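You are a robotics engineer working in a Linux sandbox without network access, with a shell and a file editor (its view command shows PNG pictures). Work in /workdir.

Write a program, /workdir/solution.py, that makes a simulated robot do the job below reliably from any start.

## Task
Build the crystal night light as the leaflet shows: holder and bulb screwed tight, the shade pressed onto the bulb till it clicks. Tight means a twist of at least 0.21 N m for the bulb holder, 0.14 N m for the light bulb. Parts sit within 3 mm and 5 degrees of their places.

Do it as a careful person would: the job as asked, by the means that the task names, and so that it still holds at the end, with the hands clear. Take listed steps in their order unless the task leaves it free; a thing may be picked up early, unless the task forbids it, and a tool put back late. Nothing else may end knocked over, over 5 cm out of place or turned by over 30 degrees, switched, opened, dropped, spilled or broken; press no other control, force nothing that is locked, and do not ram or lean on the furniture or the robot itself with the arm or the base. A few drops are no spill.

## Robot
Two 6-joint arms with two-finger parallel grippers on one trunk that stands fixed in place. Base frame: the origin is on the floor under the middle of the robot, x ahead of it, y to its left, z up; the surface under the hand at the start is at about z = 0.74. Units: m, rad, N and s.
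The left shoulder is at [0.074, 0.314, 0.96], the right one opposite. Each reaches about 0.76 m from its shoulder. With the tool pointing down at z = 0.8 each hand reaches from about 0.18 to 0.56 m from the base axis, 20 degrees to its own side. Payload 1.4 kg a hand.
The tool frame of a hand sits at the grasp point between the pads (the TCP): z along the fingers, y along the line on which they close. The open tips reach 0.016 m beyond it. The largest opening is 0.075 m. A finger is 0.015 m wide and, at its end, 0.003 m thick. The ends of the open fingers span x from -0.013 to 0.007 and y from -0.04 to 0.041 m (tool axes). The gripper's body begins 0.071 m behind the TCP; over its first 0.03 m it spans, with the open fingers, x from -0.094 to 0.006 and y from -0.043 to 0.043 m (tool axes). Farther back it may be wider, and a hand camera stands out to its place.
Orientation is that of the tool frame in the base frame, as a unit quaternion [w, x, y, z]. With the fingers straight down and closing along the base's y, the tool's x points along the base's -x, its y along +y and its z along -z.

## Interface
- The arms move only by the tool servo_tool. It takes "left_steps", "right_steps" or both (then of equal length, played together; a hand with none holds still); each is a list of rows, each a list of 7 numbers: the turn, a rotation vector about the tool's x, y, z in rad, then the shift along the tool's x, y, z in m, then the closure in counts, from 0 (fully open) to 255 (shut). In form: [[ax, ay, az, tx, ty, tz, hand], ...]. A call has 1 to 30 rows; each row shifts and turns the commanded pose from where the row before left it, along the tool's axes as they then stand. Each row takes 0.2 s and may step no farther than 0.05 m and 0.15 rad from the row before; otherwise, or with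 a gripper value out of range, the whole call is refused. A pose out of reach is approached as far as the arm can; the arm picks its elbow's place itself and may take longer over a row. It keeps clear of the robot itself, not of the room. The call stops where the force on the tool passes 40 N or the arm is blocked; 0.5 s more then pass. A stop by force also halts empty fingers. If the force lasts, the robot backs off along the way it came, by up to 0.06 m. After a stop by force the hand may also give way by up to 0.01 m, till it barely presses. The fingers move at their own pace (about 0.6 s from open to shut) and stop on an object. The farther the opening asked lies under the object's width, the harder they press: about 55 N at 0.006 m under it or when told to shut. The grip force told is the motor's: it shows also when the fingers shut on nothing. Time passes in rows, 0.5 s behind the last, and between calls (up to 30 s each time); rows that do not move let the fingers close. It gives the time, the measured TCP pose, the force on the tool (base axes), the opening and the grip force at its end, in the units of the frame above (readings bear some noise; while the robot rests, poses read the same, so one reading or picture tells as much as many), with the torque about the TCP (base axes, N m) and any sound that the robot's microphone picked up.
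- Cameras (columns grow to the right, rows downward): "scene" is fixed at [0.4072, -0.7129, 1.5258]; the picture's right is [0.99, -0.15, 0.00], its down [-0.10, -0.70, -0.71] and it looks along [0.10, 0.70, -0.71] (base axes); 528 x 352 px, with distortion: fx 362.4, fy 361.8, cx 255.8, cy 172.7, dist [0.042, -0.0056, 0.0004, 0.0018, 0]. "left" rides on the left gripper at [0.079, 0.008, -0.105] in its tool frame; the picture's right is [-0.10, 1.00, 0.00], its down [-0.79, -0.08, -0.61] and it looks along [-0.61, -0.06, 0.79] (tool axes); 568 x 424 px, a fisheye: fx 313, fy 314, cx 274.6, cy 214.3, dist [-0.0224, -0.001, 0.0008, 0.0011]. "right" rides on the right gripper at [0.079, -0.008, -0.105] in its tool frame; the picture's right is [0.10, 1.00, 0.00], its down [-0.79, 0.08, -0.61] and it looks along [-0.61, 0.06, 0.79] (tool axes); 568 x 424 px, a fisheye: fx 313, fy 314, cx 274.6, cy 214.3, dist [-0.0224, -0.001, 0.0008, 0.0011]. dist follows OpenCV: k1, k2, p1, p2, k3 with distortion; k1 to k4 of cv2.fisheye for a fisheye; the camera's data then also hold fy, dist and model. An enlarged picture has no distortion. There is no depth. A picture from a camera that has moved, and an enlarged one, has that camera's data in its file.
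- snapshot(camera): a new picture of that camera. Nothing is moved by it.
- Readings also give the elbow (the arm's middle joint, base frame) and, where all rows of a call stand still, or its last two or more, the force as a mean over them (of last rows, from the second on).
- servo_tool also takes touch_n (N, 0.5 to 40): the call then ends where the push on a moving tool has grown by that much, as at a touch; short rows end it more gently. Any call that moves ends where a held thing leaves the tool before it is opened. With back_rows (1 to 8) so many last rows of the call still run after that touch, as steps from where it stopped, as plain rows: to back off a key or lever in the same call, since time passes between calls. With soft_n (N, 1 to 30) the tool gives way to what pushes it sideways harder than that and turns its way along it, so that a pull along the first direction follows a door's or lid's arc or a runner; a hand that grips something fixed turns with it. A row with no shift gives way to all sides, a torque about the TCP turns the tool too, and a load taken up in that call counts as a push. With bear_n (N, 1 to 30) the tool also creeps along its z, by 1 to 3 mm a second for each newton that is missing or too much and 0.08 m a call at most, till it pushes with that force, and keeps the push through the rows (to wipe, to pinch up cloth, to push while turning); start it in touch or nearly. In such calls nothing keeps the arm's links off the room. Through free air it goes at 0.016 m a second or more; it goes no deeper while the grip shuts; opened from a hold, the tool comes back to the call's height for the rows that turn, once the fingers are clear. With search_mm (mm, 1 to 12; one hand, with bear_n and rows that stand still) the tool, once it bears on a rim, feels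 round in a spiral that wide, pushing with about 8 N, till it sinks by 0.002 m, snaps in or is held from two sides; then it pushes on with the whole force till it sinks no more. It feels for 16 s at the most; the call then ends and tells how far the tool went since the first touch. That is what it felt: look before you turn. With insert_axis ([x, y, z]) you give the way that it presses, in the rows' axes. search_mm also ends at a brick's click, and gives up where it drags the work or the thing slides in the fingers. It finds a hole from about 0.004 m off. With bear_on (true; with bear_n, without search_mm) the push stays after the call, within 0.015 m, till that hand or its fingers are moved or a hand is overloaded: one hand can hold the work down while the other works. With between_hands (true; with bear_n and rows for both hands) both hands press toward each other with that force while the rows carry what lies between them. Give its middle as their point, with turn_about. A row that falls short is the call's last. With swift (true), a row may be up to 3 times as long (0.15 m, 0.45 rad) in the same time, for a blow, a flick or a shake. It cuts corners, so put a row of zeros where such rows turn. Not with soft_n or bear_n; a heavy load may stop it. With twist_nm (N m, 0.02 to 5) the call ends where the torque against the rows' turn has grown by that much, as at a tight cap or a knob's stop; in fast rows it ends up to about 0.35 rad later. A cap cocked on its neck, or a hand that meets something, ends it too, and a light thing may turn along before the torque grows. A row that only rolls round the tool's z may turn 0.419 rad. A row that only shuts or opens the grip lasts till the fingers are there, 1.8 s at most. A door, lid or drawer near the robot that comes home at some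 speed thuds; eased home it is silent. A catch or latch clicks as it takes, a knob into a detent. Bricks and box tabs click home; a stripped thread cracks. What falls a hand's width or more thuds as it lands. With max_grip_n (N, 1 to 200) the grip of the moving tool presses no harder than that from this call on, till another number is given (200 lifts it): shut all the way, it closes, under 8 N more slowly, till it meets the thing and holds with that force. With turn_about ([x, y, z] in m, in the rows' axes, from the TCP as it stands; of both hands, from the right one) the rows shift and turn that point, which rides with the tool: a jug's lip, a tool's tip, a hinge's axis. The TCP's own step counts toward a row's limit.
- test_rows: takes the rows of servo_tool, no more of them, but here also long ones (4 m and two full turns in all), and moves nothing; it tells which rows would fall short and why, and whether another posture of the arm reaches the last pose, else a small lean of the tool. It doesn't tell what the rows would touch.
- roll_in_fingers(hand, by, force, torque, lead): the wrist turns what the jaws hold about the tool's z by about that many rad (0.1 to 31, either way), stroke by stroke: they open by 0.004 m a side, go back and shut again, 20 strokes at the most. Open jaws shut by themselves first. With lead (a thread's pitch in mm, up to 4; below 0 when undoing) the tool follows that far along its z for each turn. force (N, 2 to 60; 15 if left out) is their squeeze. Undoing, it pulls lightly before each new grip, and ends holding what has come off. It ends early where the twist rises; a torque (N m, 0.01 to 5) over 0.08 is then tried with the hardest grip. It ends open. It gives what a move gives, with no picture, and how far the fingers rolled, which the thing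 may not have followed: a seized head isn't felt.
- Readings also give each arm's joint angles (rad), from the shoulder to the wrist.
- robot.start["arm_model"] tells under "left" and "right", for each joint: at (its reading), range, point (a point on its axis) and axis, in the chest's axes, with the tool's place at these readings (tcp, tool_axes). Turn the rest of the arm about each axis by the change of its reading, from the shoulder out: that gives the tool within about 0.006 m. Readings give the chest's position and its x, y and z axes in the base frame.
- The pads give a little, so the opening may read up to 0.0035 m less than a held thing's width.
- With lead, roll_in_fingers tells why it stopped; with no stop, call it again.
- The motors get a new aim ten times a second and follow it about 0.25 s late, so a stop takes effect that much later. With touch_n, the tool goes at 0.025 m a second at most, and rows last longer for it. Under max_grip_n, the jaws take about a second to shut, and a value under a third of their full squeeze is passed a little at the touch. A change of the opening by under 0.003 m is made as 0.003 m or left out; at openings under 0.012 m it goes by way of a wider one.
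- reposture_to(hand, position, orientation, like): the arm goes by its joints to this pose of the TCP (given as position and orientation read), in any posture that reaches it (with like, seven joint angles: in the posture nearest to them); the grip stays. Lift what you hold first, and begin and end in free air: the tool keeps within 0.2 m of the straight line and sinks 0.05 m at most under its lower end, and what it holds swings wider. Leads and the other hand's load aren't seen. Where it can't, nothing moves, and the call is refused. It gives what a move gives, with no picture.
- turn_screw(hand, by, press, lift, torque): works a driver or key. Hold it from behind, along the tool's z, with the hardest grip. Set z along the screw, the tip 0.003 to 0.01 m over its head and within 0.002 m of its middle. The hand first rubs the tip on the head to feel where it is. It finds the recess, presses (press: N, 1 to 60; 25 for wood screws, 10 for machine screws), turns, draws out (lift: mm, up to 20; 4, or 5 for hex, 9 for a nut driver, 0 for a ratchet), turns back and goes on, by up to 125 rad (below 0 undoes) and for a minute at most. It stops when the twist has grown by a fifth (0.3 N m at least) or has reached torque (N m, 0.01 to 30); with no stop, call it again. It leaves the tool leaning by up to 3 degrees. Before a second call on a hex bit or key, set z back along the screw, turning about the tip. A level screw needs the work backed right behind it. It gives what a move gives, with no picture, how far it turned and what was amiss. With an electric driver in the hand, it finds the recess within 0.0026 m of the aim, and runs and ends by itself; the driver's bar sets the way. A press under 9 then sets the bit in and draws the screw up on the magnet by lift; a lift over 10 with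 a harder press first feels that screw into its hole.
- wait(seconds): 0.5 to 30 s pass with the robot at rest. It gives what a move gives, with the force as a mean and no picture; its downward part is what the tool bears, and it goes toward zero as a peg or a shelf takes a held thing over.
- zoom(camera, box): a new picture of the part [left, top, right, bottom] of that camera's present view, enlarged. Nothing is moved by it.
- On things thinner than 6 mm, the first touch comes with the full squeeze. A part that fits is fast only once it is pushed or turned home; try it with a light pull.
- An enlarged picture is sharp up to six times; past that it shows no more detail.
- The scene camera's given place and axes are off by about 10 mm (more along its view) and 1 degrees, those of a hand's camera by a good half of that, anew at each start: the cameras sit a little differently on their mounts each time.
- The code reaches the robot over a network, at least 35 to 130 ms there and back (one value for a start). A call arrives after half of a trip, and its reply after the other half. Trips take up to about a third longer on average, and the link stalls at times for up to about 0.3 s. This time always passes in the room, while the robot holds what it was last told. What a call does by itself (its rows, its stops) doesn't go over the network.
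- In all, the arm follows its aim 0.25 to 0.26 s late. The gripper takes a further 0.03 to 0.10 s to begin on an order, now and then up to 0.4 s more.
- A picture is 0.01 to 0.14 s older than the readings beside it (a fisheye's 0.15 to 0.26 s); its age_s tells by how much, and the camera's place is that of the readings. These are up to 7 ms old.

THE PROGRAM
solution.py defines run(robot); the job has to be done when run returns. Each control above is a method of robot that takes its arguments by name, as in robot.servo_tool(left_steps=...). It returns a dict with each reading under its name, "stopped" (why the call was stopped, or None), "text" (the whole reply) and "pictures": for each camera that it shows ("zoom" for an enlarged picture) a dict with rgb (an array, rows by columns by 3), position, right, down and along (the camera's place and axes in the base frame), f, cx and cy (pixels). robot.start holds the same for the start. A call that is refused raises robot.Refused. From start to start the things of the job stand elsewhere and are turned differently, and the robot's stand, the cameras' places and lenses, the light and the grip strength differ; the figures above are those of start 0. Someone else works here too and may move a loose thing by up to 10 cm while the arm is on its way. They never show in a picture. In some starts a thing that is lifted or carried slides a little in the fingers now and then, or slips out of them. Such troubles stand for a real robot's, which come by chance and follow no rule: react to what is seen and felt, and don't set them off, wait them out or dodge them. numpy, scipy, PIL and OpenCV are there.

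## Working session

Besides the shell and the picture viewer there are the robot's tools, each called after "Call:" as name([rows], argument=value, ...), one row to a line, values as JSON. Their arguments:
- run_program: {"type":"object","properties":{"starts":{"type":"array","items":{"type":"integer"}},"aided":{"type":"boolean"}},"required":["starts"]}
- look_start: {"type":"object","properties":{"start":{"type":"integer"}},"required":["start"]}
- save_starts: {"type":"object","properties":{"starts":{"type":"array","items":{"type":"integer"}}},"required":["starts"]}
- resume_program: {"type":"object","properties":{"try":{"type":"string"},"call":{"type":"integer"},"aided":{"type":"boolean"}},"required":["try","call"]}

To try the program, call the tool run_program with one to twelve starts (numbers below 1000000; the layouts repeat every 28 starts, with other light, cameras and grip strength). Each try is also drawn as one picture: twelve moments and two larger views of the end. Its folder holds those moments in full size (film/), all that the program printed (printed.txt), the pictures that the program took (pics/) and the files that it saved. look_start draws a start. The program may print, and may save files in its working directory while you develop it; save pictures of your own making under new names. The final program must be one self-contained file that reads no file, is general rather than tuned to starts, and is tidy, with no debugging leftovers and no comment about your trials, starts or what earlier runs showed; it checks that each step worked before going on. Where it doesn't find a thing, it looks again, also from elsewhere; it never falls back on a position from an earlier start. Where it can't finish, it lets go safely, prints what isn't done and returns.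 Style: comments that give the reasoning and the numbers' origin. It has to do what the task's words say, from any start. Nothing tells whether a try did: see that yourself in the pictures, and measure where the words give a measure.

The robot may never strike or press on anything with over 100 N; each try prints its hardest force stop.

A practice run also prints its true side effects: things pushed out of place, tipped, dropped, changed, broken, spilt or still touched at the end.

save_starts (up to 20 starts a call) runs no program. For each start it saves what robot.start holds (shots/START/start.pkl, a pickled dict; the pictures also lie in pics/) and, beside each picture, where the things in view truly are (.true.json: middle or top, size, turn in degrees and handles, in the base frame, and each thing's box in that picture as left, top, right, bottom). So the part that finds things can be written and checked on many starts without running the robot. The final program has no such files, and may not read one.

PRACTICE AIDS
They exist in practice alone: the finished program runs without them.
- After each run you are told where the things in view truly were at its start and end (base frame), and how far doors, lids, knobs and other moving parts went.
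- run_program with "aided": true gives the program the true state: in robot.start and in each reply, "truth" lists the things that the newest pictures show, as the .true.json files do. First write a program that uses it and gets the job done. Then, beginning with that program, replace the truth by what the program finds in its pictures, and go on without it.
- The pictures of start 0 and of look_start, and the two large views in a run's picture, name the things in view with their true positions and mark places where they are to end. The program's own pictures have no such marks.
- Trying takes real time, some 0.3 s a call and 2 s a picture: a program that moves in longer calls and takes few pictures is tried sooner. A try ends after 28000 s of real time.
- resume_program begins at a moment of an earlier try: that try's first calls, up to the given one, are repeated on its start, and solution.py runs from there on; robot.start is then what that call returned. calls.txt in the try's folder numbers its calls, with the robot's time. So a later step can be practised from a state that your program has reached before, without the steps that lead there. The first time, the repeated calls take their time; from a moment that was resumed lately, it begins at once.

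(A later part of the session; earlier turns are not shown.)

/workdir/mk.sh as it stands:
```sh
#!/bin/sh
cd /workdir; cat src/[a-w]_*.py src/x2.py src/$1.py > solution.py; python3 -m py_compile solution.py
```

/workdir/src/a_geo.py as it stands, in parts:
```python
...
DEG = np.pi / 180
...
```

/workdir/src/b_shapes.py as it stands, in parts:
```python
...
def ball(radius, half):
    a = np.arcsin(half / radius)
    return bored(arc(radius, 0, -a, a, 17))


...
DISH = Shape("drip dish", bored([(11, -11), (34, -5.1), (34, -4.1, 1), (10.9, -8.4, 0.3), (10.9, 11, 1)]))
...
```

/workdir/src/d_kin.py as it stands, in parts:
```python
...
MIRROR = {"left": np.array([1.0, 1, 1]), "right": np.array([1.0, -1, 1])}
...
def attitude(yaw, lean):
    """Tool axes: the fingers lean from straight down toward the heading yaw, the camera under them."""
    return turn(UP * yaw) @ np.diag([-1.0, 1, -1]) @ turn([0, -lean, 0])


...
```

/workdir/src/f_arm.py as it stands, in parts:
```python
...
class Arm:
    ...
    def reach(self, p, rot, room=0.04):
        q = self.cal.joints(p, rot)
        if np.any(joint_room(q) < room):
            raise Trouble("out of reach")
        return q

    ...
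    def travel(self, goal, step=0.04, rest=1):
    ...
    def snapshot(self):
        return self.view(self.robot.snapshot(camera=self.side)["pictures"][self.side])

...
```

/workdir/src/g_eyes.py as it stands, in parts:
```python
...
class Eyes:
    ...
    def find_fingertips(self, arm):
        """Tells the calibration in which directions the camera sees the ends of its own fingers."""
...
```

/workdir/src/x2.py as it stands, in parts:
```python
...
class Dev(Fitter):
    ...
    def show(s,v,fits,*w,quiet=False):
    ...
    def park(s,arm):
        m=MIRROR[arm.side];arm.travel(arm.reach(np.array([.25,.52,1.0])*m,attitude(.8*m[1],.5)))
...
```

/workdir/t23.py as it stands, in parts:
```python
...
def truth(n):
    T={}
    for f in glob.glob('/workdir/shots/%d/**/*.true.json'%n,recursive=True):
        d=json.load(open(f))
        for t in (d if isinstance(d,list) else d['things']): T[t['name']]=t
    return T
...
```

View /workdir/v/a.png

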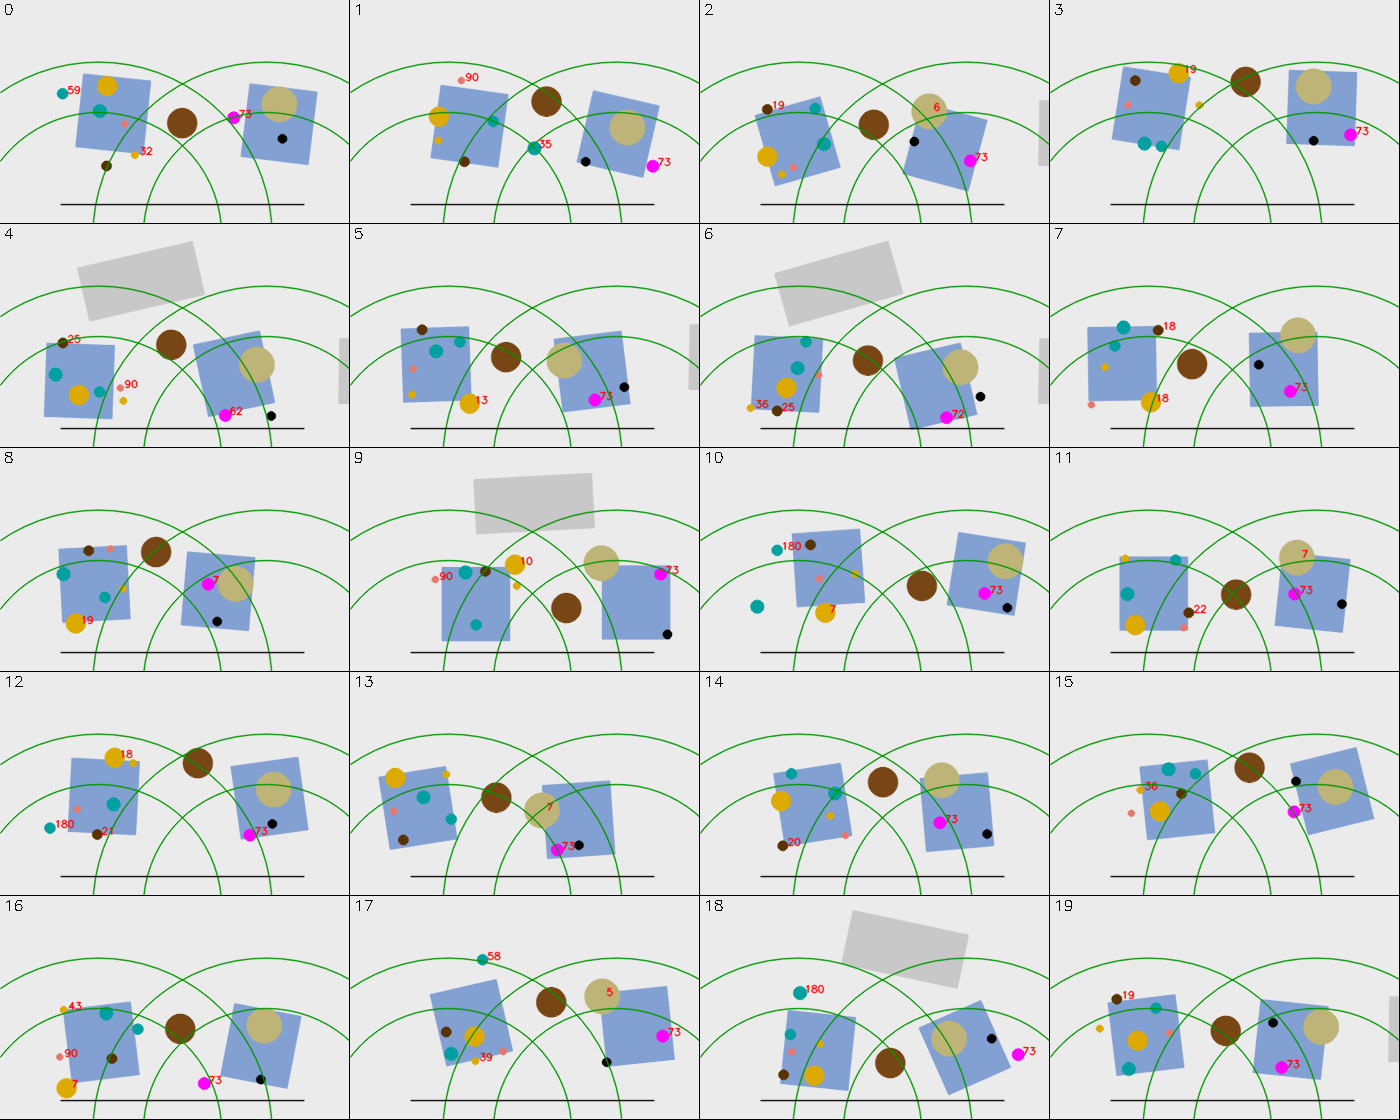

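```bash
cd /workdir; ls runs/029_start19/pics | tail -8; ls runs/029_start19; grep -v '^[0-9]* #' runs/029_start19/log.txt | cut -c1-220 | tail -48
```

```text
563_zoom.json
563_zoom.png
574_zoom.json
574_zoom.png
585_zoom.json
585_zoom.png
597_zoom.json
597_zoom.png
calls.txt
d000.jpg
d001.jpg
d002.jpg
d003.jpg
d004.jpg
d005.jpg
d006.jpg
d007.jpg
d008.jpg
d009.jpg
d010.jpg
data.pkl
film
film.png
log.txt
moves.pkl
pics
printed.txt
seated.pkl
set.pkl
solution.py
state.pkl
675 set_on 93.17 77.93 7.935 0.04825
691   step 0.4863
696   step 0.6613
698   step 0.9585
700   on [1.32 2.51 3.24] [-1.1, -0.7, 2.9]
700    TRUTH t foot [0.409, 0.024, 0.838] t0 y18; t bulb [0.41, 0.026, 0.992] t3 y168;
704   turned True [-0.92  1.43 -0.27]
704    TRUTH t foot [0.409, 0.024, 0.838] t0 y18; t bulb [0.409, 0.024, 0.988] t0 y100;
706    TRUTH t foot [0.409, 0.024, 0.838] t0 y18; t bulb [0.409, 0.024, 0.988] t0 y100;
706 screw 50 130
722   stroke True 123.2 [ 0.29 -0.08  0.64] 0.06 -0.07916 []
722    TRUTH t foot [0.409, 0.024, 0.838] t0 y18; holder [0.409, 0.024, 0.942] t0 y-133; t bulb [0.409, 0.024, 0.987] t0 y-23;
734   stroke True 125.4 [ 1.92  0.15 -4.33] 0.06 -0.05875 []
734    TRUTH t foot [0.409, 0.024, 0.838] t0 y18; holder [0.409, 0.024, 0.942] t0 y-134; t bulb [0.408, 0.023, 0.986] t0 y-152;
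744   stroke True 123.8 [ 1.82  0.   -1.99] 0.05 -0.07212 []
744    TRUTH t foot [0.408, 0.023, 0.838] t0 y18; holder [0.408, 0.023, 0.942] t0 y-134; t bulb [0.408, 0.023, 0.985] t0 y82;
756   stroke True 125.9 [ 0.38 -0.14 -4.45] 0.03 -0.05143 []
756    TRUTH t foot [0.408, 0.023, 0.838] t0 y18; holder [0.408, 0.023, 0.942] t0 y-134; t bulb [0.408, 0.023, 0.984] t0 y-49;
769   stroke True 127.4 [ 0.22  2.48 -7.64] 0.12 -0.04346 []
769    TRUTH t foot [0.408, 0.023, 0.838] t0 y18; holder [0.408, 0.023, 0.942] t0 y-134; t bulb [0.408, 0.023, 0.983] t0 y-171;
780   stroke True 124.7 [-0.29  3.07  0.76] 0.09 -0.07835 []
780    TRUTH t foot [0.408, 0.023, 0.838] t0 y18; holder [0.408, 0.023, 0.942] t0 y-134; t bulb [0.408, 0.023, 0.982] t0 y60;
790   stroke True 123.8 [1.5  2.13 1.45] 0.05 -0.0773 []
790    TRUTH t foot [0.408, 0.023, 0.838] t0 y18; holder [0.408, 0.023, 0.942] t0 y-134; t bulb [0.408, 0.023, 0.981] t0 y-65;
801   stroke True 124.8 [-1.33  2.86  0.98] 0.06 -0.07151 []
801    TRUTH t foot [0.408, 0.023, 0.838] t0 y18; holder [0.408, 0.023, 0.942] t0 y-134; t bulb [0.408, 0.023, 0.98] t0 y165;
  STOP stopped in row 8 (right hand): the torque grew by the amount asked; the commanded pose is now the measured one
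811   stroke False 29.14 [ 2.19 -0.94  2.33] -0.32 0 []
811    TRUTH t foot [0.408, 0.023, 0.838] t0 y17; holder [0.408, 0.023, 0.942] t0 y-134; t bulb [0.408, 0.023, 0.98] t0 y129;
  STOP stopped in row 4 (right hand): the torque grew by the amount asked; the commanded pose is now the measured one
815   stroke False -1.138 [ 1.02 -0.46 -2.98] -0.08 0 []
815    TRUTH t foot [0.408, 0.023, 0.838] t0 y17; holder [0.408, 0.023, 0.942] t0 y-134; t bulb [0.408, 0.023, 0.98] t0 y127;
  STOP stopped in row 4 (right hand): the torque grew by the amount asked; the commanded pose is now the measured one
818   stroke False 0.5387 [ 0.39 -1.73  2.92] -0.16 0 []
818    TRUTH t foot [0.408, 0.023, 0.838] t0 y17; holder [0.408, 0.023, 0.942] t0 y-134; t bulb [0.407, 0.023, 0.98] t0 y125;
  STOP stopped in row 5 (right hand): the torque grew by the amount asked; the commanded pose is now the measured one
822   stroke False 1.796 [-0.83 -3.76 -5.06] -0.12 0 []
822    TRUTH t foot [0.408, 0.023, 0.838] t0 y17; holder [0.408, 0.023, 0.942] t0 y-134; t bulb [0.408, 0.023, 0.98] t0 y124;
  STOP stopped in row 5 (right hand): the torque grew by the amount asked; the commanded pose is now the measured one
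825   stroke False -0.6322 [-0.43  0.42 -0.56] 0 0 []
825    TRUTH t foot [0.407, 0.022, 0.838] t0 y16; holder [0.406, 0.022, 0.942] t0 y-136; t bulb [0.406, 0.023, 0.98] t0 y122;
```

```bash
cd /workdir; grep -v '^[0-9]* #' runs/028_start19/log.txt | cut -c1-200 | head -44
```

```text
579 steady 0.004898 68 [ 2.   0.  13.4]
589 steadied 0.0452
589 screw 30 120
  STOP stopped in row 4 (right hand): the torque grew by the amount asked; the commanded pose is now the measured one
598   stroke False 4.624 [ 1.72 -0.81 -2.29] []
598    TRUTH t foot [0.418, 0.026, 0.838] t0 y38; holder [0.418, 0.026, 0.942] t0 y-73;
  STOP stopped in row 25 (right hand): the torque grew by the amount asked; the commanded pose is now the measured one
611   stroke False 45.26 [-1.55 -1.4   3.15] []
611    TRUTH t foot [0.413, 0.024, 0.838] t0 y30; holder [0.413, 0.024, 0.942] t0 y-117;
  STOP stopped in row 5 (right hand): the torque grew by the amount asked; the commanded pose is now the measured one
615   stroke False 2.715 [-4.69 -0.46 -1.4 ] []
615    TRUTH t foot [0.412, 0.024, 0.838] t0 y28; holder [0.412, 0.024, 0.942] t0 y-120;
  STOP stopped in row 5 (right hand): the torque grew by the amount asked; the commanded pose is now the measured one
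618   stroke False 0.02384 [-5.54 -0.54 -3.8 ] []
618    TRUTH t foot [0.411, 0.023, 0.838] t0 y27; holder [0.411, 0.023, 0.942] t0 y-121;
  STOP stopped in row 11 (right hand): the torque grew by the amount asked; the commanded pose is now the measured one
623   stroke False 12.31 [-6.93  0.24 -1.41] []
623    TRUTH t foot [0.409, 0.024, 0.838] t0 y18; holder [0.409, 0.024, 0.942] t0 y-133;
641 at grasp 0.6441 6 [0.63 0.34 0.39]
643 gripped 0.0409 13.8 [-14.39   0.15   3.34] [-16.15  -0.     2.76]
655    TRUTH t bulb [0.342, -0.2, 0.764] t73 y57;
655 grasps 86 [75, 80, 85, 90, 95, 100]
672 at grasp 0.3728 6 [ 0.07  0.12 -0.18]
674 gripped 0.0409 13.2 [12.46  0.08  3.12] [12.15  0.    2.76]
676 set_on 93.17 77.93 7.935 0.04825
Traceback (most recent call last):
  File "solution.py", line 1467, in run
    try: experiment(j)
         ~~~~~~~~~~^^^
  File "solution.py", line 1477, in experiment
    j.set_on(R);j.save('set');j.twists=(.16,.2,.24,.24);j.force=22;j.screw(R,b);j.save()
    ~~~~~~~~^^^
  File "solution.py", line 1310, in set_on
    self.measure(arm, below, doubt, 0.45, upright=True)
    ~~~~~~~~~~~~^^^^^^^^^^^^^^^^^^^^^^^^^^^^^^^^^^^^^^^
  File "solution.py", line 933, in measure
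    view = arm.zoom(thing.centre, 1.1 * size + doubt)
  File "solution.py", line 864, in zoom
    raise Trouble("out of the camera's view")
<run_path>.Trouble: out of the camera's view
```

```bash
cd /workdir; grep TRUTH runs/019_start19/log.txt | cut -c1-130 | awk '{k=$9; last[k]=$0} END{for(k in last) print last[k]}'; for r in 023 026 027; do grep TRUTH runs/${r}_start19/log.txt | tail -3| cut -c1-150; done; ls runs/023_start19/film | head -30
```

```text
273    TRUTH t foot [0.42, 0.024, 0.838] t0 y45; sleeve [0.42, 0.024, 0.904] t0 y32;
540    TRUTH t foot [0.42, 0.023, 0.838] t0 y43; holder [0.42, 0.023, 0.942] t0 y61;
557    TRUTH t foot [0.418, 0.026, 0.838] t0 y38; holder [0.418, 0.026, 0.942] t0 y-58;
573    TRUTH t foot [0.418, 0.026, 0.838] t0 y38; holder [0.418, 0.026, 0.942] t0 y-75;
658    TRUTH t foot [0.426, 0.019, 0.838] t0 y37; l ball [0.425, 0.019, 0.797] t0 y54; holder [0.426, 0.019, 0.942] t0 y-106;
668    TRUTH t foot [0.426, 0.019, 0.838] t0 y37; l ball [0.425, 0.019, 0.797] t0 y54; holder [0.426, 0.019, 0.942] t0 y-113;
670    TRUTH t foot [0.426, 0.019, 0.838] t0 y37; l ball [0.425, 0.019, 0.797] t0 y54; holder [0.426, 0.019, 0.942] t0 y-113;
602    TRUTH t foot [0.418, 0.026, 0.838] t0 y39; holder [0.418, 0.026, 0.942] t0 y-77;
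612    TRUTH t foot [0.416, 0.021, 0.838] t0 y31; holder [0.416, 0.021, 0.942] t0 y-114;
622    TRUTH t foot [0.415, 0.019, 0.838] t0 y29; holder [0.415, 0.019, 0.942] t0 y-117;
00_336s.png
01_360s.png
02_383s.png
03_403s.png
04_425s.png
05_452s.png
06_452s.png
07_477s.png
08_505s.png
09_532s.png
10_562s.png
11_575s.png
```

```bash
cd /workdir
cat > src/e20.py <<'E'
def experiment(j):
    pickle.dump(j.robot.snapshot(camera='scene')['truth']+j.robot.start['truth'],open('truth.pkl','wb'))
    for arm in (j.left,j.right):
        m=MIRROR[arm.side]
        for i,(x,y,z,yaw,lean) in enumerate([(.26,.3,.99,0,0),(.42,.3,.98,0,5),(.38,.25,.98,70,0),(.36,.38,.98,-80,0),(.32,.15,.99,-45,10)]):
            arm.travel(arm.reach(np.array([x,y,z])*m,attitude(yaw*DEG*m[1],lean*DEG)),rest=2)
            j.show(arm.snapshot(),[],arm.side+' %d'%i,quiet=True)
            if i==0: j.find_fingertips(arm)
        j.park(arm)
    pickle.dump([(a.cal.mount_place,a.cal.mount_axes,a.cal.tips) for a in (j.left,j.right)],open('cal.pkl','wb'))
E
./mk.sh e20
```

```text
(no output)
```

Call:
run_program(starts=[28,29,30,31,32,34,37,38,40,44,45,46], aided=true)

```text
start 28: the program ran to its end; ended at 36 s after 27 calls; force stops 0; side effects: none; picture: runs/036_start28/film.png
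truly, at the start (base frame, m): night light foot middle [0.462, 0.001, 0.838], turned -28.0 degrees; bronze collar middle [0.309, 0.271, 0.746], turned 84.0 degrees; large crystal ball middle [0.505, 0.295, 0.769], turned 93.0 degrees; brass bead middle [0.348, 0.17, 0.75], turned -96.0 degrees; small crystal ball middle [0.567, 0.428, 0.758], turned 89.0 degrees; drip dish middle [0.594, 0.269, 0.759], turned 88.0 degrees; candle sleeve middle [0.459, 0.206, 0.767], turned 9.0 degrees; bulb holder middle [0.406, -0.357, 0.763], turned 60.0 degrees; light bulb middle [0.481, -0.183, 0.756], turned -77.0 degrees; small lampshade middle [0.529, -0.346, 0.795], turned -84.0 degrees; lampshade board middle [0.458, -0.345, 0.751], turned -97.0 degrees
truly, at the end (base frame, m): night light foot middle [0.462, 0.001, 0.838], turned -28.0 degrees; bronze collar middle [0.309, 0.271, 0.746], turned 84.0 degrees; large crystal ball middle [0.505, 0.295, 0.769], turned 93.0 degrees; brass bead middle [0.348, 0.17, 0.75], turned -96.0 degrees; small crystal ball middle [0.567, 0.428, 0.758], turned 89.0 degrees; drip dish middle [0.594, 0.269, 0.759], turned 88.0 degrees; candle sleeve middle [0.459, 0.206, 0.767], turned 9.0 degrees; bulb holder middle [0.406, -0.357, 0.763], turned 60.0 degrees; light bulb middle [0.481, -0.183, 0.756], turned -77.0 degrees; small lampshade middle [0.529, -0.346, 0.795], turned -84.0 degrees; lampshade board middle [0.458, -0.345, 0.751], turned -97.0 degrees; folded blue t-shirt middle [0.465, -0.76, 0.771], turned -89.0 degrees; folded blue t-shirt middle [0.475, -0.756, 0.75], turned -91.0 degrees

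start 29: the program ran to its end; ended at 38 s after 27 calls; force stops 0; side effects: none; picture: runs/036_start29/film.png
truly, at the start (base frame, m): night light foot middle [0.539, -0.05, 0.838], turned 137.0 degrees; bronze collar middle [0.324, 0.243, 0.754], turned -90.0 degrees; large crystal ball middle [0.372, -0.006, 0.763], turned 33.0 degrees; brass bead middle [0.4, 0.336, 0.754], turned -117.0 degrees; small crystal ball middle [0.468, 0.14, 0.764], turned -120.0 degrees; drip dish middle [0.484, 0.335, 0.759], turned 4.0 degrees; candle sleeve middle [0.614, 0.254, 0.751], turned -99.0 degrees; bulb holder middle [0.324, -0.19, 0.763], turned 150.0 degrees; light bulb middle [0.309, -0.43, 0.756], turned 36.0 degrees; small lampshade middle [0.446, -0.338, 0.795], turned -51.0 degrees; crystal ball board middle [0.451, 0.225, 0.749], turned -98.0 degrees; lampshade board middle [0.423, -0.305, 0.751], turned -103.0 degrees
truly, at the end (base frame, m): night light foot middle [0.539, -0.05, 0.838], turned 137.0 degrees; bronze collar middle [0.324, 0.243, 0.754], turned -90.0 degrees; large crystal ball middle [0.372, -0.006, 0.763], turned 33.0 degrees; brass bead middle [0.4, 0.336, 0.754], turned -117.0 degrees; small crystal ball middle [0.468, 0.14, 0.764], turned -120.0 degrees; drip dish middle [0.484, 0.335, 0.759], turned 4.0 degrees; candle sleeve middle [0.614, 0.254, 0.751], turned -99.0 degrees; bulb holder middle [0.324, -0.19, 0.763], turned 150.0 degrees; light bulb middle [0.309, -0.43, 0.756], turned 36.0 degrees; small lampshade middle [0.446, -0.338, 0.795], turned -51.0 degrees; lampshade board middle [0.423, -0.305, 0.751], turned -103.0 degrees; folded blue t-shirt middle [0.465, -0.76, 0.771], turned -89.0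 degrees; folded blue t-shirt middle [0.475, -0.755, 0.75], turned -91.0 degrees; crystal ball board middle [0.451, 0.225, 0.749], turned -98.0 degrees

start 30: the program ran to its end; ended at 35 s after 27 calls; force stops 0; side effects: none; picture: runs/036_start30/film.png
truly, at the start (base frame, m): night light foot middle [0.456, 0.031, 0.838], turned -136.0 degrees; bronze collar middle [0.511, 0.411, 0.751], turned 48.0 degrees; large crystal ball middle [0.387, 0.209, 0.769], turned -176.0 degrees; brass bead middle [0.279, 0.359, 0.754], turned -163.0 degrees; small crystal ball middle [0.514, 0.24, 0.764], turned 0.0 degrees; drip dish middle [0.342, 0.411, 0.759], turned 62.0 degrees; candle sleeve middle [0.303, 0.319, 0.767], turned -35.0 degrees; bulb holder middle [0.396, -0.114, 0.763], turned -58.0 degrees; light bulb middle [0.327, -0.314, 0.764], turned 14.0 degrees; small lampshade middle [0.504, -0.167, 0.793], turned 178.0 degrees; crystal ball board middle [0.397, 0.303, 0.749], turned -74.0 degrees; lampshade board middle [0.377, -0.223, 0.751], turned -105.0 degrees; folded blue t-shirt middle [0.415, -0.66, 0.771], turned -89.0 degrees; folded blue t-shirt middle [0.425, -0.655, 0.75], turned -91.0 degrees
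truly, at the end (base frame, m): night light foot middle [0.456, 0.031, 0.838], turned -136.0 degrees; bronze collar middle [0.511, 0.411, 0.751], turned 48.0 degrees; large crystal ball middle [0.387, 0.209, 0.769], turned -176.0 degrees; brass bead middle [0.279, 0.359, 0.754], turned -163.0 degrees; small crystal ball middle [0.514, 0.24, 0.764], turned 0.0 degrees; drip dish middle [0.342, 0.411, 0.759], turned 62.0 degrees; candle sleeve middle [0.303, 0.319, 0.767], turned -35.0 degrees; bulb holder middle [0.396, -0.114, 0.763], turned -58.0 degrees; light bulb middle [0.327, -0.314, 0.764], turned 14.0 degrees; small lampshade middle [0.504, -0.167, 0.793], turned 178.0 degrees; folded blue t-shirt middle [0.415, -0.66, 0.771], turned -89.0 degrees; folded blue t-shirt middle [0.425, -0.655, 0.75], turned -91.0 degrees; crystal ball board middle [0.397, 0.303, 0.749], turned -74.0 degrees; lampshade board middle [0.377, -0.223, 0.751], turned -105.0 degrees

start 31: the program ran to its end; ended at 35 s after 27 calls; force stops 0; side effects: none; picture: runs/036_start31/film.png
truly, at the start (base frame, m): night light foot middle [0.609, -0.047, 0.838], turned 150.0 degrees; bronze collar middle [0.614, 0.348, 0.754], turned -160.0 degrees; large crystal ball middle [0.389, 0.314, 0.769], turned -118.0 degrees; brass bead middle [0.526, 0.118, 0.746], turned -21.0 degrees; small crystal ball middle [0.379, 0.254, 0.764], turned -10.0 degrees; drip dish middle [0.64, 0.192, 0.757], turned 72.0 degrees; candle sleeve middle [0.527, 0.373, 0.767], turned -43.0 degrees; bulb holder middle [0.399, -0.29, 0.763], turned -33.0 degrees; light bulb middle [0.42, -0.422, 0.764], turned 64.0 degrees; small lampshade middle [0.594, -0.289, 0.795], turned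 50.0 degrees; lampshade board middle [0.517, -0.319, 0.751], turned -92.0 degrees; crystal ball board middle [0.515, 0.29, 0.749], turned -99.0 degrees
truly, at the end (base frame, m): night light foot middle [0.609, -0.047, 0.838], turned 150.0 degrees; bronze collar middle [0.614, 0.348, 0.754], turned -160.0 degrees; large crystal ball middle [0.389, 0.314, 0.769], turned -118.0 degrees; brass bead middle [0.526, 0.118, 0.746], turned -21.0 degrees; small crystal ball middle [0.379, 0.254, 0.764], turned -10.0 degrees; drip dish middle [0.64, 0.192, 0.757], turned 72.0 degrees; candle sleeve middle [0.527, 0.373, 0.767], turned -43.0 degrees; bulb holder middle [0.399, -0.29, 0.763], turned -33.0 degrees; light bulb middle [0.42, -0.422, 0.764], turned 64.0 degrees; small lampshade middle [0.594, -0.289, 0.795], turned 50.0 degrees; lampshade board middle [0.517, -0.319, 0.751], turned -92.0 degrees; folded blue t-shirt middle [0.515, -0.759, 0.771], turned -89.0 degrees; crystal ball board middle [0.515, 0.29, 0.749], turned -99.0 degrees; folded blue t-shirt middle [0.525, -0.755, 0.75], turned -91.0 degrees

start 32: the program ran to its end; ended at 35 s after 27 calls; force stops 0; side effects: none; picture: runs/036_start32/film.png
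truly, at the start (base frame, m): night light foot middle [0.47, 0.039, 0.838], turned 76.0 degrees; bronze collar middle [0.477, 0.426, 0.753], turned -126.0 degrees; large crystal ball middle [0.364, 0.453, 0.769], turned 14.0 degrees; brass bead middle [0.27, 0.211, 0.746], turned 66.0 degrees; small crystal ball middle [0.303, 0.296, 0.764], turned -133.0 degrees; drip dish middle [0.291, 0.369, 0.759], turned -92.0 degrees; candle sleeve middle [0.316, 0.222, 0.751], turned -3.0 degrees; bulb holder middle [0.216, -0.317, 0.755], turned 134.0 degrees; light bulb middle [0.218, -0.153, 0.761], turned 92.0 degrees; small lampshade middle [0.399, -0.267, 0.795], turned 106.0 degrees; lampshade board middle [0.367, -0.184, 0.751], turned -78.0 degrees; crystal ball board middle [0.341, 0.368, 0.749], turned -92.0 degrees; folded blue t-shirt middle [0.365, -0.66, 0.771], turned -89.0 degrees; folded blue t-shirt middle [0.375, -0.656, 0.75], turned -91.0 degrees
truly, at the end (base frame, m): night light foot middle [0.47, 0.039, 0.838], turned 76.0 degrees; bronze collar middle [0.477, 0.426, 0.753], turned -126.0 degrees; large crystal ball middle [0.364, 0.453, 0.769], turned 14.0 degrees; brass bead middle [0.27, 0.211, 0.746], turned 66.0 degrees; small crystal ball middle [0.303, 0.296, 0.764], turned -133.0 degrees; drip dish middle [0.291, 0.369, 0.759], turned -92.0 degrees; candle sleeve middle [0.316, 0.222, 0.751], turned -3.0 degrees; bulb holder middle [0.216, -0.317, 0.755], turned 134.0 degrees; light bulb middle [0.218, -0.153, 0.761], turned 92.0 degrees; small lampshade middle [0.399, -0.267, 0.795], turned 106.0 degrees; folded blue t-shirt middle [0.365, -0.66, 0.771], turned -89.0 degrees; crystal ball board middle [0.341, 0.368, 0.749], turned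 -92.0 degrees; folded blue t-shirt middle [0.375, -0.656, 0.75], turned -91.0 degrees

start 34: the program ran to its end; ended at 35 s after 27 calls; force stops 0; side effects: none; picture: runs/036_start34/film.png
truly, at the start (base frame, m): night light foot middle [0.414, 0.052, 0.838], turned -141.0 degrees; bronze collar middle [0.234, 0.376, 0.753], turned -5.0 degrees; large crystal ball middle [0.387, 0.303, 0.769], turned -88.0 degrees; brass bead middle [0.244, 0.471, 0.75], turned 40.0 degrees; small crystal ball middle [0.481, 0.273, 0.764], turned 20.0 degrees; drip dish middle [0.316, 0.343, 0.759], turned -93.0 degrees; candle sleeve middle [0.362, 0.228, 0.767], turned 143.0 degrees; bulb holder middle [0.285, -0.35, 0.755], turned 178.0 degrees; light bulb middle [0.21, -0.229, 0.763], turned 159.0 degrees; small lampshade middle [0.39, -0.279, 0.795], turned -168.0 degrees; crystal ball board middle [0.366, 0.341, 0.749], turned -93.0 degrees; lampshade board middle [0.322, -0.19, 0.751], turned -77.0 degrees; night light leaflet middle [0.689, 0.156, 0.873], turned -74.0 degrees
truly, at the end (base frame, m): night light foot middle [0.414, 0.052, 0.838], turned -141.0 degrees; large crystal ball middle [0.387, 0.303, 0.769], turned -88.0 degrees; brass bead middle [0.244, 0.471, 0.75], turned 40.0 degrees; small crystal ball middle [0.481, 0.273, 0.764], turned 20.0 degrees; drip dish middle [0.316, 0.343, 0.759], turned -93.0 degrees; candle sleeve middle [0.362, 0.228, 0.767], turned 143.0 degrees; bulb holder middle [0.285, -0.35, 0.755], turned 178.0 degrees; light bulb middle [0.21, -0.229, 0.763], turned 159.0 degrees; small lampshade middle [0.39, -0.279, 0.795], turned -168.0 degrees; folded blue t-shirt middle [0.365, -0.66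, 0.771], turned -89.0 degrees; folded blue t-shirt middle [0.375, -0.655, 0.75], turned -91.0 degrees; crystal ball board middle [0.366, 0.341, 0.749], turned -93.0 degrees; lampshade board middle [0.322, -0.19, 0.751], turned -77.0 degrees

start 37: the program ran to its end; ended at 36 s after 27 calls; force stops 0; side effects: none; picture: runs/036_start37/film.png
truly, at the start (base frame, m): night light foot middle [0.33, -0.121, 0.838], turned -75.0 degrees; bronze collar middle [0.461, 0.168, 0.754], turned 0.0 degrees; large crystal ball middle [0.458, 0.239, 0.769], turned -45.0 degrees; brass bead middle [0.409, 0.056, 0.746], turned 2.0 degrees; small crystal ball middle [0.27, 0.201, 0.764], turned -24.0 degrees; drip dish middle [0.485, 0.061, 0.753], turned -40.0 degrees; candle sleeve middle [0.432, 0.347, 0.751], turned -178.0 degrees; bulb holder middle [0.235, -0.482, 0.763], turned 166.0 degrees; light bulb middle [0.451, -0.458, 0.764], turned 154.0 degrees; small lampshade middle [0.489, -0.246, 0.791], turned -83.0 degrees; lampshade board middle [0.35, -0.37, 0.751], turned -90.0 degrees; crystal ball board middle [0.344, 0.201, 0.749], turned -90.0 degrees; folded blue t-shirt middle [0.365, -0.81, 0.771], turned -89.0 degrees; folded blue t-shirt middle [0.375, -0.806, 0.75], turned -91.0 degrees
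truly, at the end (base frame, m): night light foot middle [0.33, -0.121, 0.838], turned -75.0 degrees; bronze collar middle [0.461, 0.168, 0.754], turned 0.0 degrees; large crystal ball middle [0.458, 0.239, 0.769], turned -45.0 degrees; brass bead middle [0.409, 0.056, 0.746], turned 2.0 degrees; small crystal ball middle [0.27, 0.201, 0.764], turned -24.0 degrees; drip dish middle [0.485, 0.061, 0.753], turned -40.0 degrees; candle sleeve middle [0.432, 0.347, 0.751], turned -178.0 degrees; bulb holder middle [0.235, -0.482, 0.763], turned 166.0 degrees; light bulb middle [0.451, -0.458, 0.764], turned 154.0 degrees; small lampshade middle [0.489, -0.246, 0.791], turned -83.0 degrees; lampshade board middle [0.35, -0.37, 0.751], turned -90.0 degrees; folded blue t-shirt middle [0.365, -0.81, 0.771], turned -89.0 degrees; folded blue t-shirt middle [0.375, -0.806, 0.75], turned -91.0 degrees; crystal ball board middle [0.344, 0.201, 0.749], turned -90.0 degrees

start 38: the program ran to its end; ended at 36 s after 27 calls; force stops 0; side effects: none; picture: runs/036_start38/film.png
truly, at the start (base frame, m): night light foot middle [0.409, -0.141, 0.838], turned -23.0 degrees; bronze collar middle [0.555, 0.257, 0.754], turned 80.0 degrees; large crystal ball middle [0.335, 0.447, 0.761], turned 161.0 degrees; brass bead middle [0.452, 0.099, 0.754], turned 105.0 degrees; small crystal ball middle [0.536, 0.376, 0.756], turned -12.0 degrees; drip dish middle [0.313, 0.204, 0.752], turned -69.0 degrees; candle sleeve middle [0.433, 0.225, 0.767], turned 102.0 degrees; bulb holder middle [0.331, -0.446, 0.763], turned 122.0 degrees; light bulb middle [0.382, -0.365, 0.764], turned -34.0 degrees; small lampshade middle [0.497, -0.439, 0.795], turned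 -51.0 degrees; lampshade board middle [0.453, -0.371, 0.751], turned -99.0 degrees; crystal ball board middle [0.473, 0.193, 0.749], turned -86.0 degrees
truly, at the end (base frame, m): night light foot middle [0.409, -0.141, 0.838], turned -23.0 degrees; bronze collar middle [0.555, 0.257, 0.754], turned 80.0 degrees; large crystal ball middle [0.335, 0.447, 0.761], turned 161.0 degrees; brass bead middle [0.452, 0.099, 0.754], turned 105.0 degrees; small crystal ball middle [0.536, 0.376, 0.756], turned -12.0 degrees; drip dish middle [0.313, 0.204, 0.752], turned -69.0 degrees; candle sleeve middle [0.433, 0.225, 0.767], turned 102.0 degrees; bulb holder middle [0.331, -0.446, 0.763], turned 122.0 degrees; light bulb middle [0.382, -0.365, 0.764], turned -34.0 degrees; small lampshade middle [0.497, -0.439, 0.795], turned -51.0 degrees; lampshade board middle [0.453, -0.371, 0.751], turned -99.0 degrees; folded blue t-shirt middle [0.465, -0.81, 0.771], turned -89.0 degrees; folded blue t-shirt middle [0.475, -0.805, 0.75], turned -91.0 degrees

start 40: the program ran to its end; ended at 37 s after 27 calls; force stops 0; side effects: none; picture: runs/036_start40/film.png
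truly, at the start (base frame, m): night light foot middle [0.576, -0.055, 0.838], turned 19.0 degrees; bronze collar middle [0.321, 0.304, 0.752], turned 84.0 degrees; large crystal ball middle [0.429, 0.247, 0.769], turned -98.0 degrees; brass bead middle [0.576, 0.176, 0.754], turned 83.0 degrees; small crystal ball middle [0.344, 0.473, 0.756], turned -74.0 degrees; drip dish middle [0.595, 0.242, 0.756], turned -168.0 degrees; candle sleeve middle [0.412, 0.377, 0.767], turned 3.0 degrees; bulb holder middle [0.359, -0.321, 0.763], turned 91.0 degrees; light bulb middle [0.32, -0.241, 0.764], turned -1.0 degrees; small lampshade middle [0.482, -0.326, 0.795], turned -159.0 degrees; lampshade board middle [0.451, -0.311, 0.751], turned -82.0 degrees; crystal ball board middle [0.457, 0.281, 0.749], turned -93.0 degrees; folded blue t-shirt middle [0.465, -0.71, 0.771], turned -89.0 degrees; folded blue t-shirt middle [0.475, -0.705, 0.75], turned -91.0 degrees
truly, at the end (base frame, m): night light foot middle [0.576, -0.055, 0.838], turned 19.0 degrees; bronze collar middle [0.321, 0.304, 0.752], turned 84.0 degrees; large crystal ball middle [0.429, 0.247, 0.769], turned -98.0 degrees; brass bead middle [0.576, 0.176, 0.754], turned 83.0 degrees; small crystal ball middle [0.344, 0.473, 0.756], turned -74.0 degrees; drip dish middle [0.595, 0.242, 0.756], turned -168.0 degrees; candle sleeve middle [0.412, 0.377, 0.767], turned 3.0 degrees; bulb holder middle [0.359, -0.321, 0.763], turned 91.0 degrees; light bulb middle [0.32, -0.241, 0.764], turned -1.0 degrees; small lampshade middle [0.482, -0.326, 0.795], turned -159.0 degrees; folded blue t-shirt middle [0.465, -0.71, 0.771], turned -89.0 degrees; folded blue t-shirt middle [0.475, -0.705, 0.75], turned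 -91.0 degrees; crystal ball board middle [0.457, 0.281, 0.749], turned -93.0 degrees; lampshade board middle [0.451, -0.311, 0.751], turned -82.0 degrees

start 44: the program ran to its end; ended at 36 s after 27 calls; force stops 0; side effects: none; picture: runs/036_start44/film.png
truly, at the start (base frame, m): night light foot middle [0.427, 0.008, 0.838], turned 61.0 degrees; bronze collar middle [0.321, 0.252, 0.754], turned -124.0 degrees; large crystal ball middle [0.482, 0.272, 0.769], turned 61.0 degrees; brass bead middle [0.495, 0.424, 0.751], turned 56.0 degrees; small crystal ball middle [0.426, 0.159, 0.756], turned 108.0 degrees; drip dish middle [0.215, 0.414, 0.752], turned 3.0 degrees; candle sleeve middle [0.327, 0.438, 0.751], turned -176.0 degrees; bulb holder middle [0.246, -0.28, 0.763], turned -6.0 degrees; light bulb middle [0.232, -0.078, 0.756], turned -68.0 degrees; small lampshade middle [0.438, -0.292, 0.795], turned 123.0 degrees; crystal ball board middle [0.379, 0.29, 0.749], turned -83.0 degrees; lampshade board middle [0.366, -0.28, 0.751], turned -101.0 degrees; folded blue t-shirt middle [0.365, -0.71, 0.771], turned -89.0 degrees; folded blue t-shirt middle [0.375, -0.706, 0.75], turned -91.0 degrees
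truly, at the end (base frame, m): night light foot middle [0.427, 0.008, 0.838], turned 61.0 degrees; bronze collar middle [0.321, 0.252, 0.754], turned -124.0 degrees; large crystal ball middle [0.482, 0.272, 0.769], turned 61.0 degrees; brass bead middle [0.495, 0.424, 0.751], turned 56.0 degrees; small crystal ball middle [0.426, 0.159, 0.756], turned 108.0 degrees; drip dish middle [0.215, 0.414, 0.752], turned 3.0 degrees; candle sleeve middle [0.327, 0.438, 0.751], turned -176.0 degrees; bulb holder middle [0.246, -0.28, 0.763], turned -6.0 degrees; light bulb middle [0.232, -0.078, 0.756], turned -68.0 degrees; small lampshade middle [0.438, -0.292, 0.795], turned 123.0 degrees; folded blue t-shirt middle [0.365, -0.71, 0.771], turned -89.0 degrees; folded blue t-shirt middle [0.375, -0.706, 0.75], turned -91.0 degrees; lampshade board middle [0.366, -0.28, 0.751], turned -101.0 degrees; crystal ball board middle [0.379, 0.29, 0.749], turned -83.0 degrees

start 45: the program ran to its end; ended at 37 s after 27 calls; force stops 0; side effects: none; picture: runs/036_start45/film.png
truly, at the start (base frame, m): night light foot middle [0.522, -0.067, 0.838], turned -17.0 degrees; bronze collar middle [0.416, 0.308, 0.754], turned 64.0 degrees; large crystal ball middle [0.338, 0.29, 0.769], turned -30.0 degrees; brass bead middle [0.312, 0.204, 0.751], turned -144.0 degrees; small crystal ball middle [0.674, 0.178, 0.758], turned -101.0 degrees; drip dish middle [0.4, 0.207, 0.759], turned -77.0 degrees; candle sleeve middle [0.346, 0.105, 0.767], turned -95.0 degrees; bulb holder middle [0.308, -0.265, 0.763], turned 8.0 degrees; light bulb middle [0.401, -0.465, 0.764], turned -112.0 degrees; small lampshade middle [0.543, -0.249, 0.792], turned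 168.0 degrees; crystal ball board middle [0.449, 0.218, 0.749], turned -77.0 degrees; lampshade board middle [0.436, -0.373, 0.751], turned -84.0 degrees
truly, at the end (base frame, m): night light foot middle [0.522, -0.067, 0.838], turned -17.0 degrees; bronze collar middle [0.416, 0.308, 0.754], turned 64.0 degrees; large crystal ball middle [0.338, 0.29, 0.769], turned -30.0 degrees; brass bead middle [0.312, 0.204, 0.751], turned -144.0 degrees; small crystal ball middle [0.674, 0.178, 0.758], turned -101.0 degrees; drip dish middle [0.4, 0.207, 0.759], turned -77.0 degrees; candle sleeve middle [0.346, 0.105, 0.767], turned -95.0 degrees; bulb holder middle [0.308, -0.265, 0.763], turned 8.0 degrees; light bulb middle [0.401, -0.465, 0.764], turned -112.0 degrees; small lampshade middle [0.543, -0.249, 0.792], turned 168.0 degrees; lampshade board middle [0.436, -0.373, 0.751], turned -84.0 degrees; folded blue t-shirt middle [0.465, -0.81, 0.771], turned -89.0 degrees; folded blue t-shirt middle [0.475, -0.806, 0.75], turned -91.0 degrees; crystal ball board middle [0.449, 0.218, 0.749], turned -77.0 degrees

start 46: the program ran to its end; ended at 36 s after 27 calls; force stops 0; side effects: none; picture: runs/036_start46/film.png
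truly, at the start (base frame, m): night light foot middle [0.305, -0.028, 0.838], turned -168.0 degrees; bronze collar middle [0.262, 0.353, 0.754], turned -73.0 degrees; large crystal ball middle [0.555, 0.294, 0.761], turned 37.0 degrees; brass bead middle [0.372, 0.223, 0.754], turned 32.0 degrees; small crystal ball middle [0.407, 0.329, 0.764], turned -160.0 degrees; drip dish middle [0.26, 0.243, 0.759], turned -164.0 degrees; candle sleeve middle [0.345, 0.324, 0.767], turned -73.0 degrees; bulb holder middle [0.392, -0.39, 0.763], turned 60.0 degrees; light bulb middle [0.335, -0.484, 0.756], turned -93.0 degrees; small lampshade middle [0.392, -0.238, 0.795], turned 46.0 degrees; crystal ball board middle [0.35, 0.231, 0.749], turned -96.0 degrees; lampshade board middle [0.361, -0.294, 0.751], turned -66.0 degrees
truly, at the end (base frame, m): night light foot middle [0.305, -0.028, 0.838], turned -168.0 degrees; bronze collar middle [0.262, 0.353, 0.754], turned -73.0 degrees; large crystal ball middle [0.555, 0.294, 0.761], turned 37.0 degrees; brass bead middle [0.372, 0.223, 0.754], turned 32.0 degrees; small crystal ball middle [0.407, 0.329, 0.764], turned -160.0 degrees; drip dish middle [0.26, 0.243, 0.759], turned -164.0 degrees; candle sleeve middle [0.345, 0.324, 0.767], turned -73.0 degrees; bulb holder middle [0.392, -0.39, 0.763], turned 60.0 degrees; light bulb middle [0.335, -0.484, 0.756], turned -93.0 degrees; small lampshade middle [0.392, -0.238, 0.795], turned 46.0 degrees; lampshade board middle [0.361, -0.294, 0.751], turned -66.0 degrees; folded blue t-shirt middle [0.365, -0.76, 0.771], turned -89.0 degrees; folded blue t-shirt middle [0.375, -0.755, 0.75], turned -91.0 degrees; crystal ball board middle [0.35, 0.231, 0.749], turned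 -96.0 degrees
```

```bash
cd /workdir; ls -d runs/036*; cat runs/036*/log.txt | cut -c1-100 | head -60
```

```text
runs/036_start28
runs/036_start29
runs/036_start30
runs/036_start31
runs/036_start32
runs/036_start34
runs/036_start37
runs/036_start38
runs/036_start40
runs/036_start44
runs/036_start45
runs/036_start46
2 #1 gertip 0.96/1.00 tip [2.92 4.04 6.55]
2 #2 gertip 0.95/1.00 tip [ 5.96  3.81 -0.71]
20 #8 gertip 0.86/1.00 tip [ 3.11 -0.77  0.73]
20 #9 gertip 0.98/1.00 tip [ 0.67 -2.2   6.47]
2 #1 gertip 0.93/1.00 tip [ 5.72 -3.81 -3.31]
2 #2 gertip 0.96/1.00 tip [ 3.03 -4.78  2.46]
21 #8 gertip 0.97/1.00 tip [ 0.59  5.32 -1.45]
21 #9 gertip 0.99/1.00 tip [-0.47  5.09  0.8 ]
1 #1 gertip 0.98/1.00 tip [-8.44  3.89  6.89]
1 #2 gertip 0.98/1.00 tip [-7.53  3.23  5.31]
19 #8 gertip 0.93/1.00 tip [ 4.38  0.5  -9.82]
19 #9 gertip 0.97/1.00 tip [  5.12   0.66 -11.55]
2 #1 gertip 0.96/1.00 tip [11.14  1.97 -6.97]
2 #2 gertip 0.97/1.00 tip [ 9.03  1.01 -1.64]
20 #8 gertip 0.96/1.00 tip [ 0.64 -2.64 -1.04]
20 #9 gertip 0.93/1.00 tip [ 2.61 -2.7  -4.9 ]
2 #1 gertip 0.98/1.00 tip [5.94 0.17 3.02]
2 #2 gertip 0.98/1.00 tip [ 7.48  0.45 -0.53]
19 #8 gertip 0.96/1.00 tip [-3.62  3.21  0.72]
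19 #9 gertip 0.98/1.00 tip [-5.14  3.19  3.68]
2 #1 gertip 0.99/1.00 tip [-4.34 -1.83 -6.57]
2 #2 gertip 0.90/1.00 tip [-3.44 -1.7  -7.97]
20 #8 gertip 0.96/1.00 tip [-3.81 -1.48  3.  ]
20 #9 gertip 0.88/1.00 tip [-7.22 -0.84 10.49]
2 #1 gertip 0.97/1.00 tip [-2.53 -3.83  1.86]
2 #2 gertip 0.96/1.00 tip [-1.1  -4.23 -1.3 ]
20 #8 gertip 0.89/1.00 tip [-2.03 -2.69 -1.92]
20 #9 gertip 0.87/1.00 tip [-4.86 -2.17  3.41]
2 #1 gertip 0.96/0.97 tip [ 11.56  -6.76 -11.66]
2 #2 gertip 0.97/1.00 tip [ 11.19  -7.8  -10.85]
20 #8 gertip 0.83/1.00 tip [-4.26  5.67  4.7 ]
20 #9 gertip 0.94/1.00 tip [-2.04  6.6  -0.17]
2 #1 gertip 0.99/1.00 tip [-0.69 -5.44  2.44]
2 #2 gertip 0.93/1.00 tip [ 1.08 -5.36 -1.22]
20 #8 gertip 0.97/1.00 tip [-8.09  2.68  7.2 ]
20 #9 gertip 0.97/1.00 tip [-6.24  1.59  3.83]
2 #1 gertip 0.97/1.00 tip [ 4.49 -1.61 -6.85]
2 #2 gertip 0.90/1.00 tip [ 2.52 -1.81 -1.98]
20 #8 gertip 0.86/1.00 tip [ 7.78  1.94 -6.88]
20 #9 gertip 0.87/1.00 tip [2.   2.51 5.41]
2 #1 gertip 0.95/1.00 tip [ 4.7  -5.44  0.9 ]
2 #2 gertip 0.91/1.00 tip [ 8.83 -5.29 -8.77]
21 #8 gertip 0.93/1.00 tip [-0.81  8.04  8.03]
21 #9 gertip 0.99/1.00 tip [-2.1   8.01 10.55]
2 #1 gertip 0.93/1.00 tip [ 1.22 -7.26 -4.36]
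2 #2 gertip 0.84/1.00 tip [-2.4  -7.74  3.38]
20 #8 gertip 0.96/1.00 tip [ 0.07  2.18 -4.53]
20 #9 gertip 0.96/1.00 tip [-1.22  1.37 -1.71]
```

```bash
cd /workdir
python3 - <<'E'
import glob,cv2,numpy as np
ims=[cv2.imread(d+'/d000.jpg')[:300,40:500] for d in sorted(glob.glob('/workdir/runs/036*'))]
cv2.imwrite('/workdir/v/a.png',np.vstack([np.hstack(ims[i:i+3]) for i in range(0,12,3)]))
ims=[cv2.imread(d+'/d007.jpg')[:300,40:500] for d in sorted(glob.glob('/workdir/runs/036*'))][:6]
cv2.imwrite('/workdir/v/b.png',np.vstack([np.hstack(ims[i:i+3]) for i in range(0,6,3)]))
E
```

```text
(no output)
```

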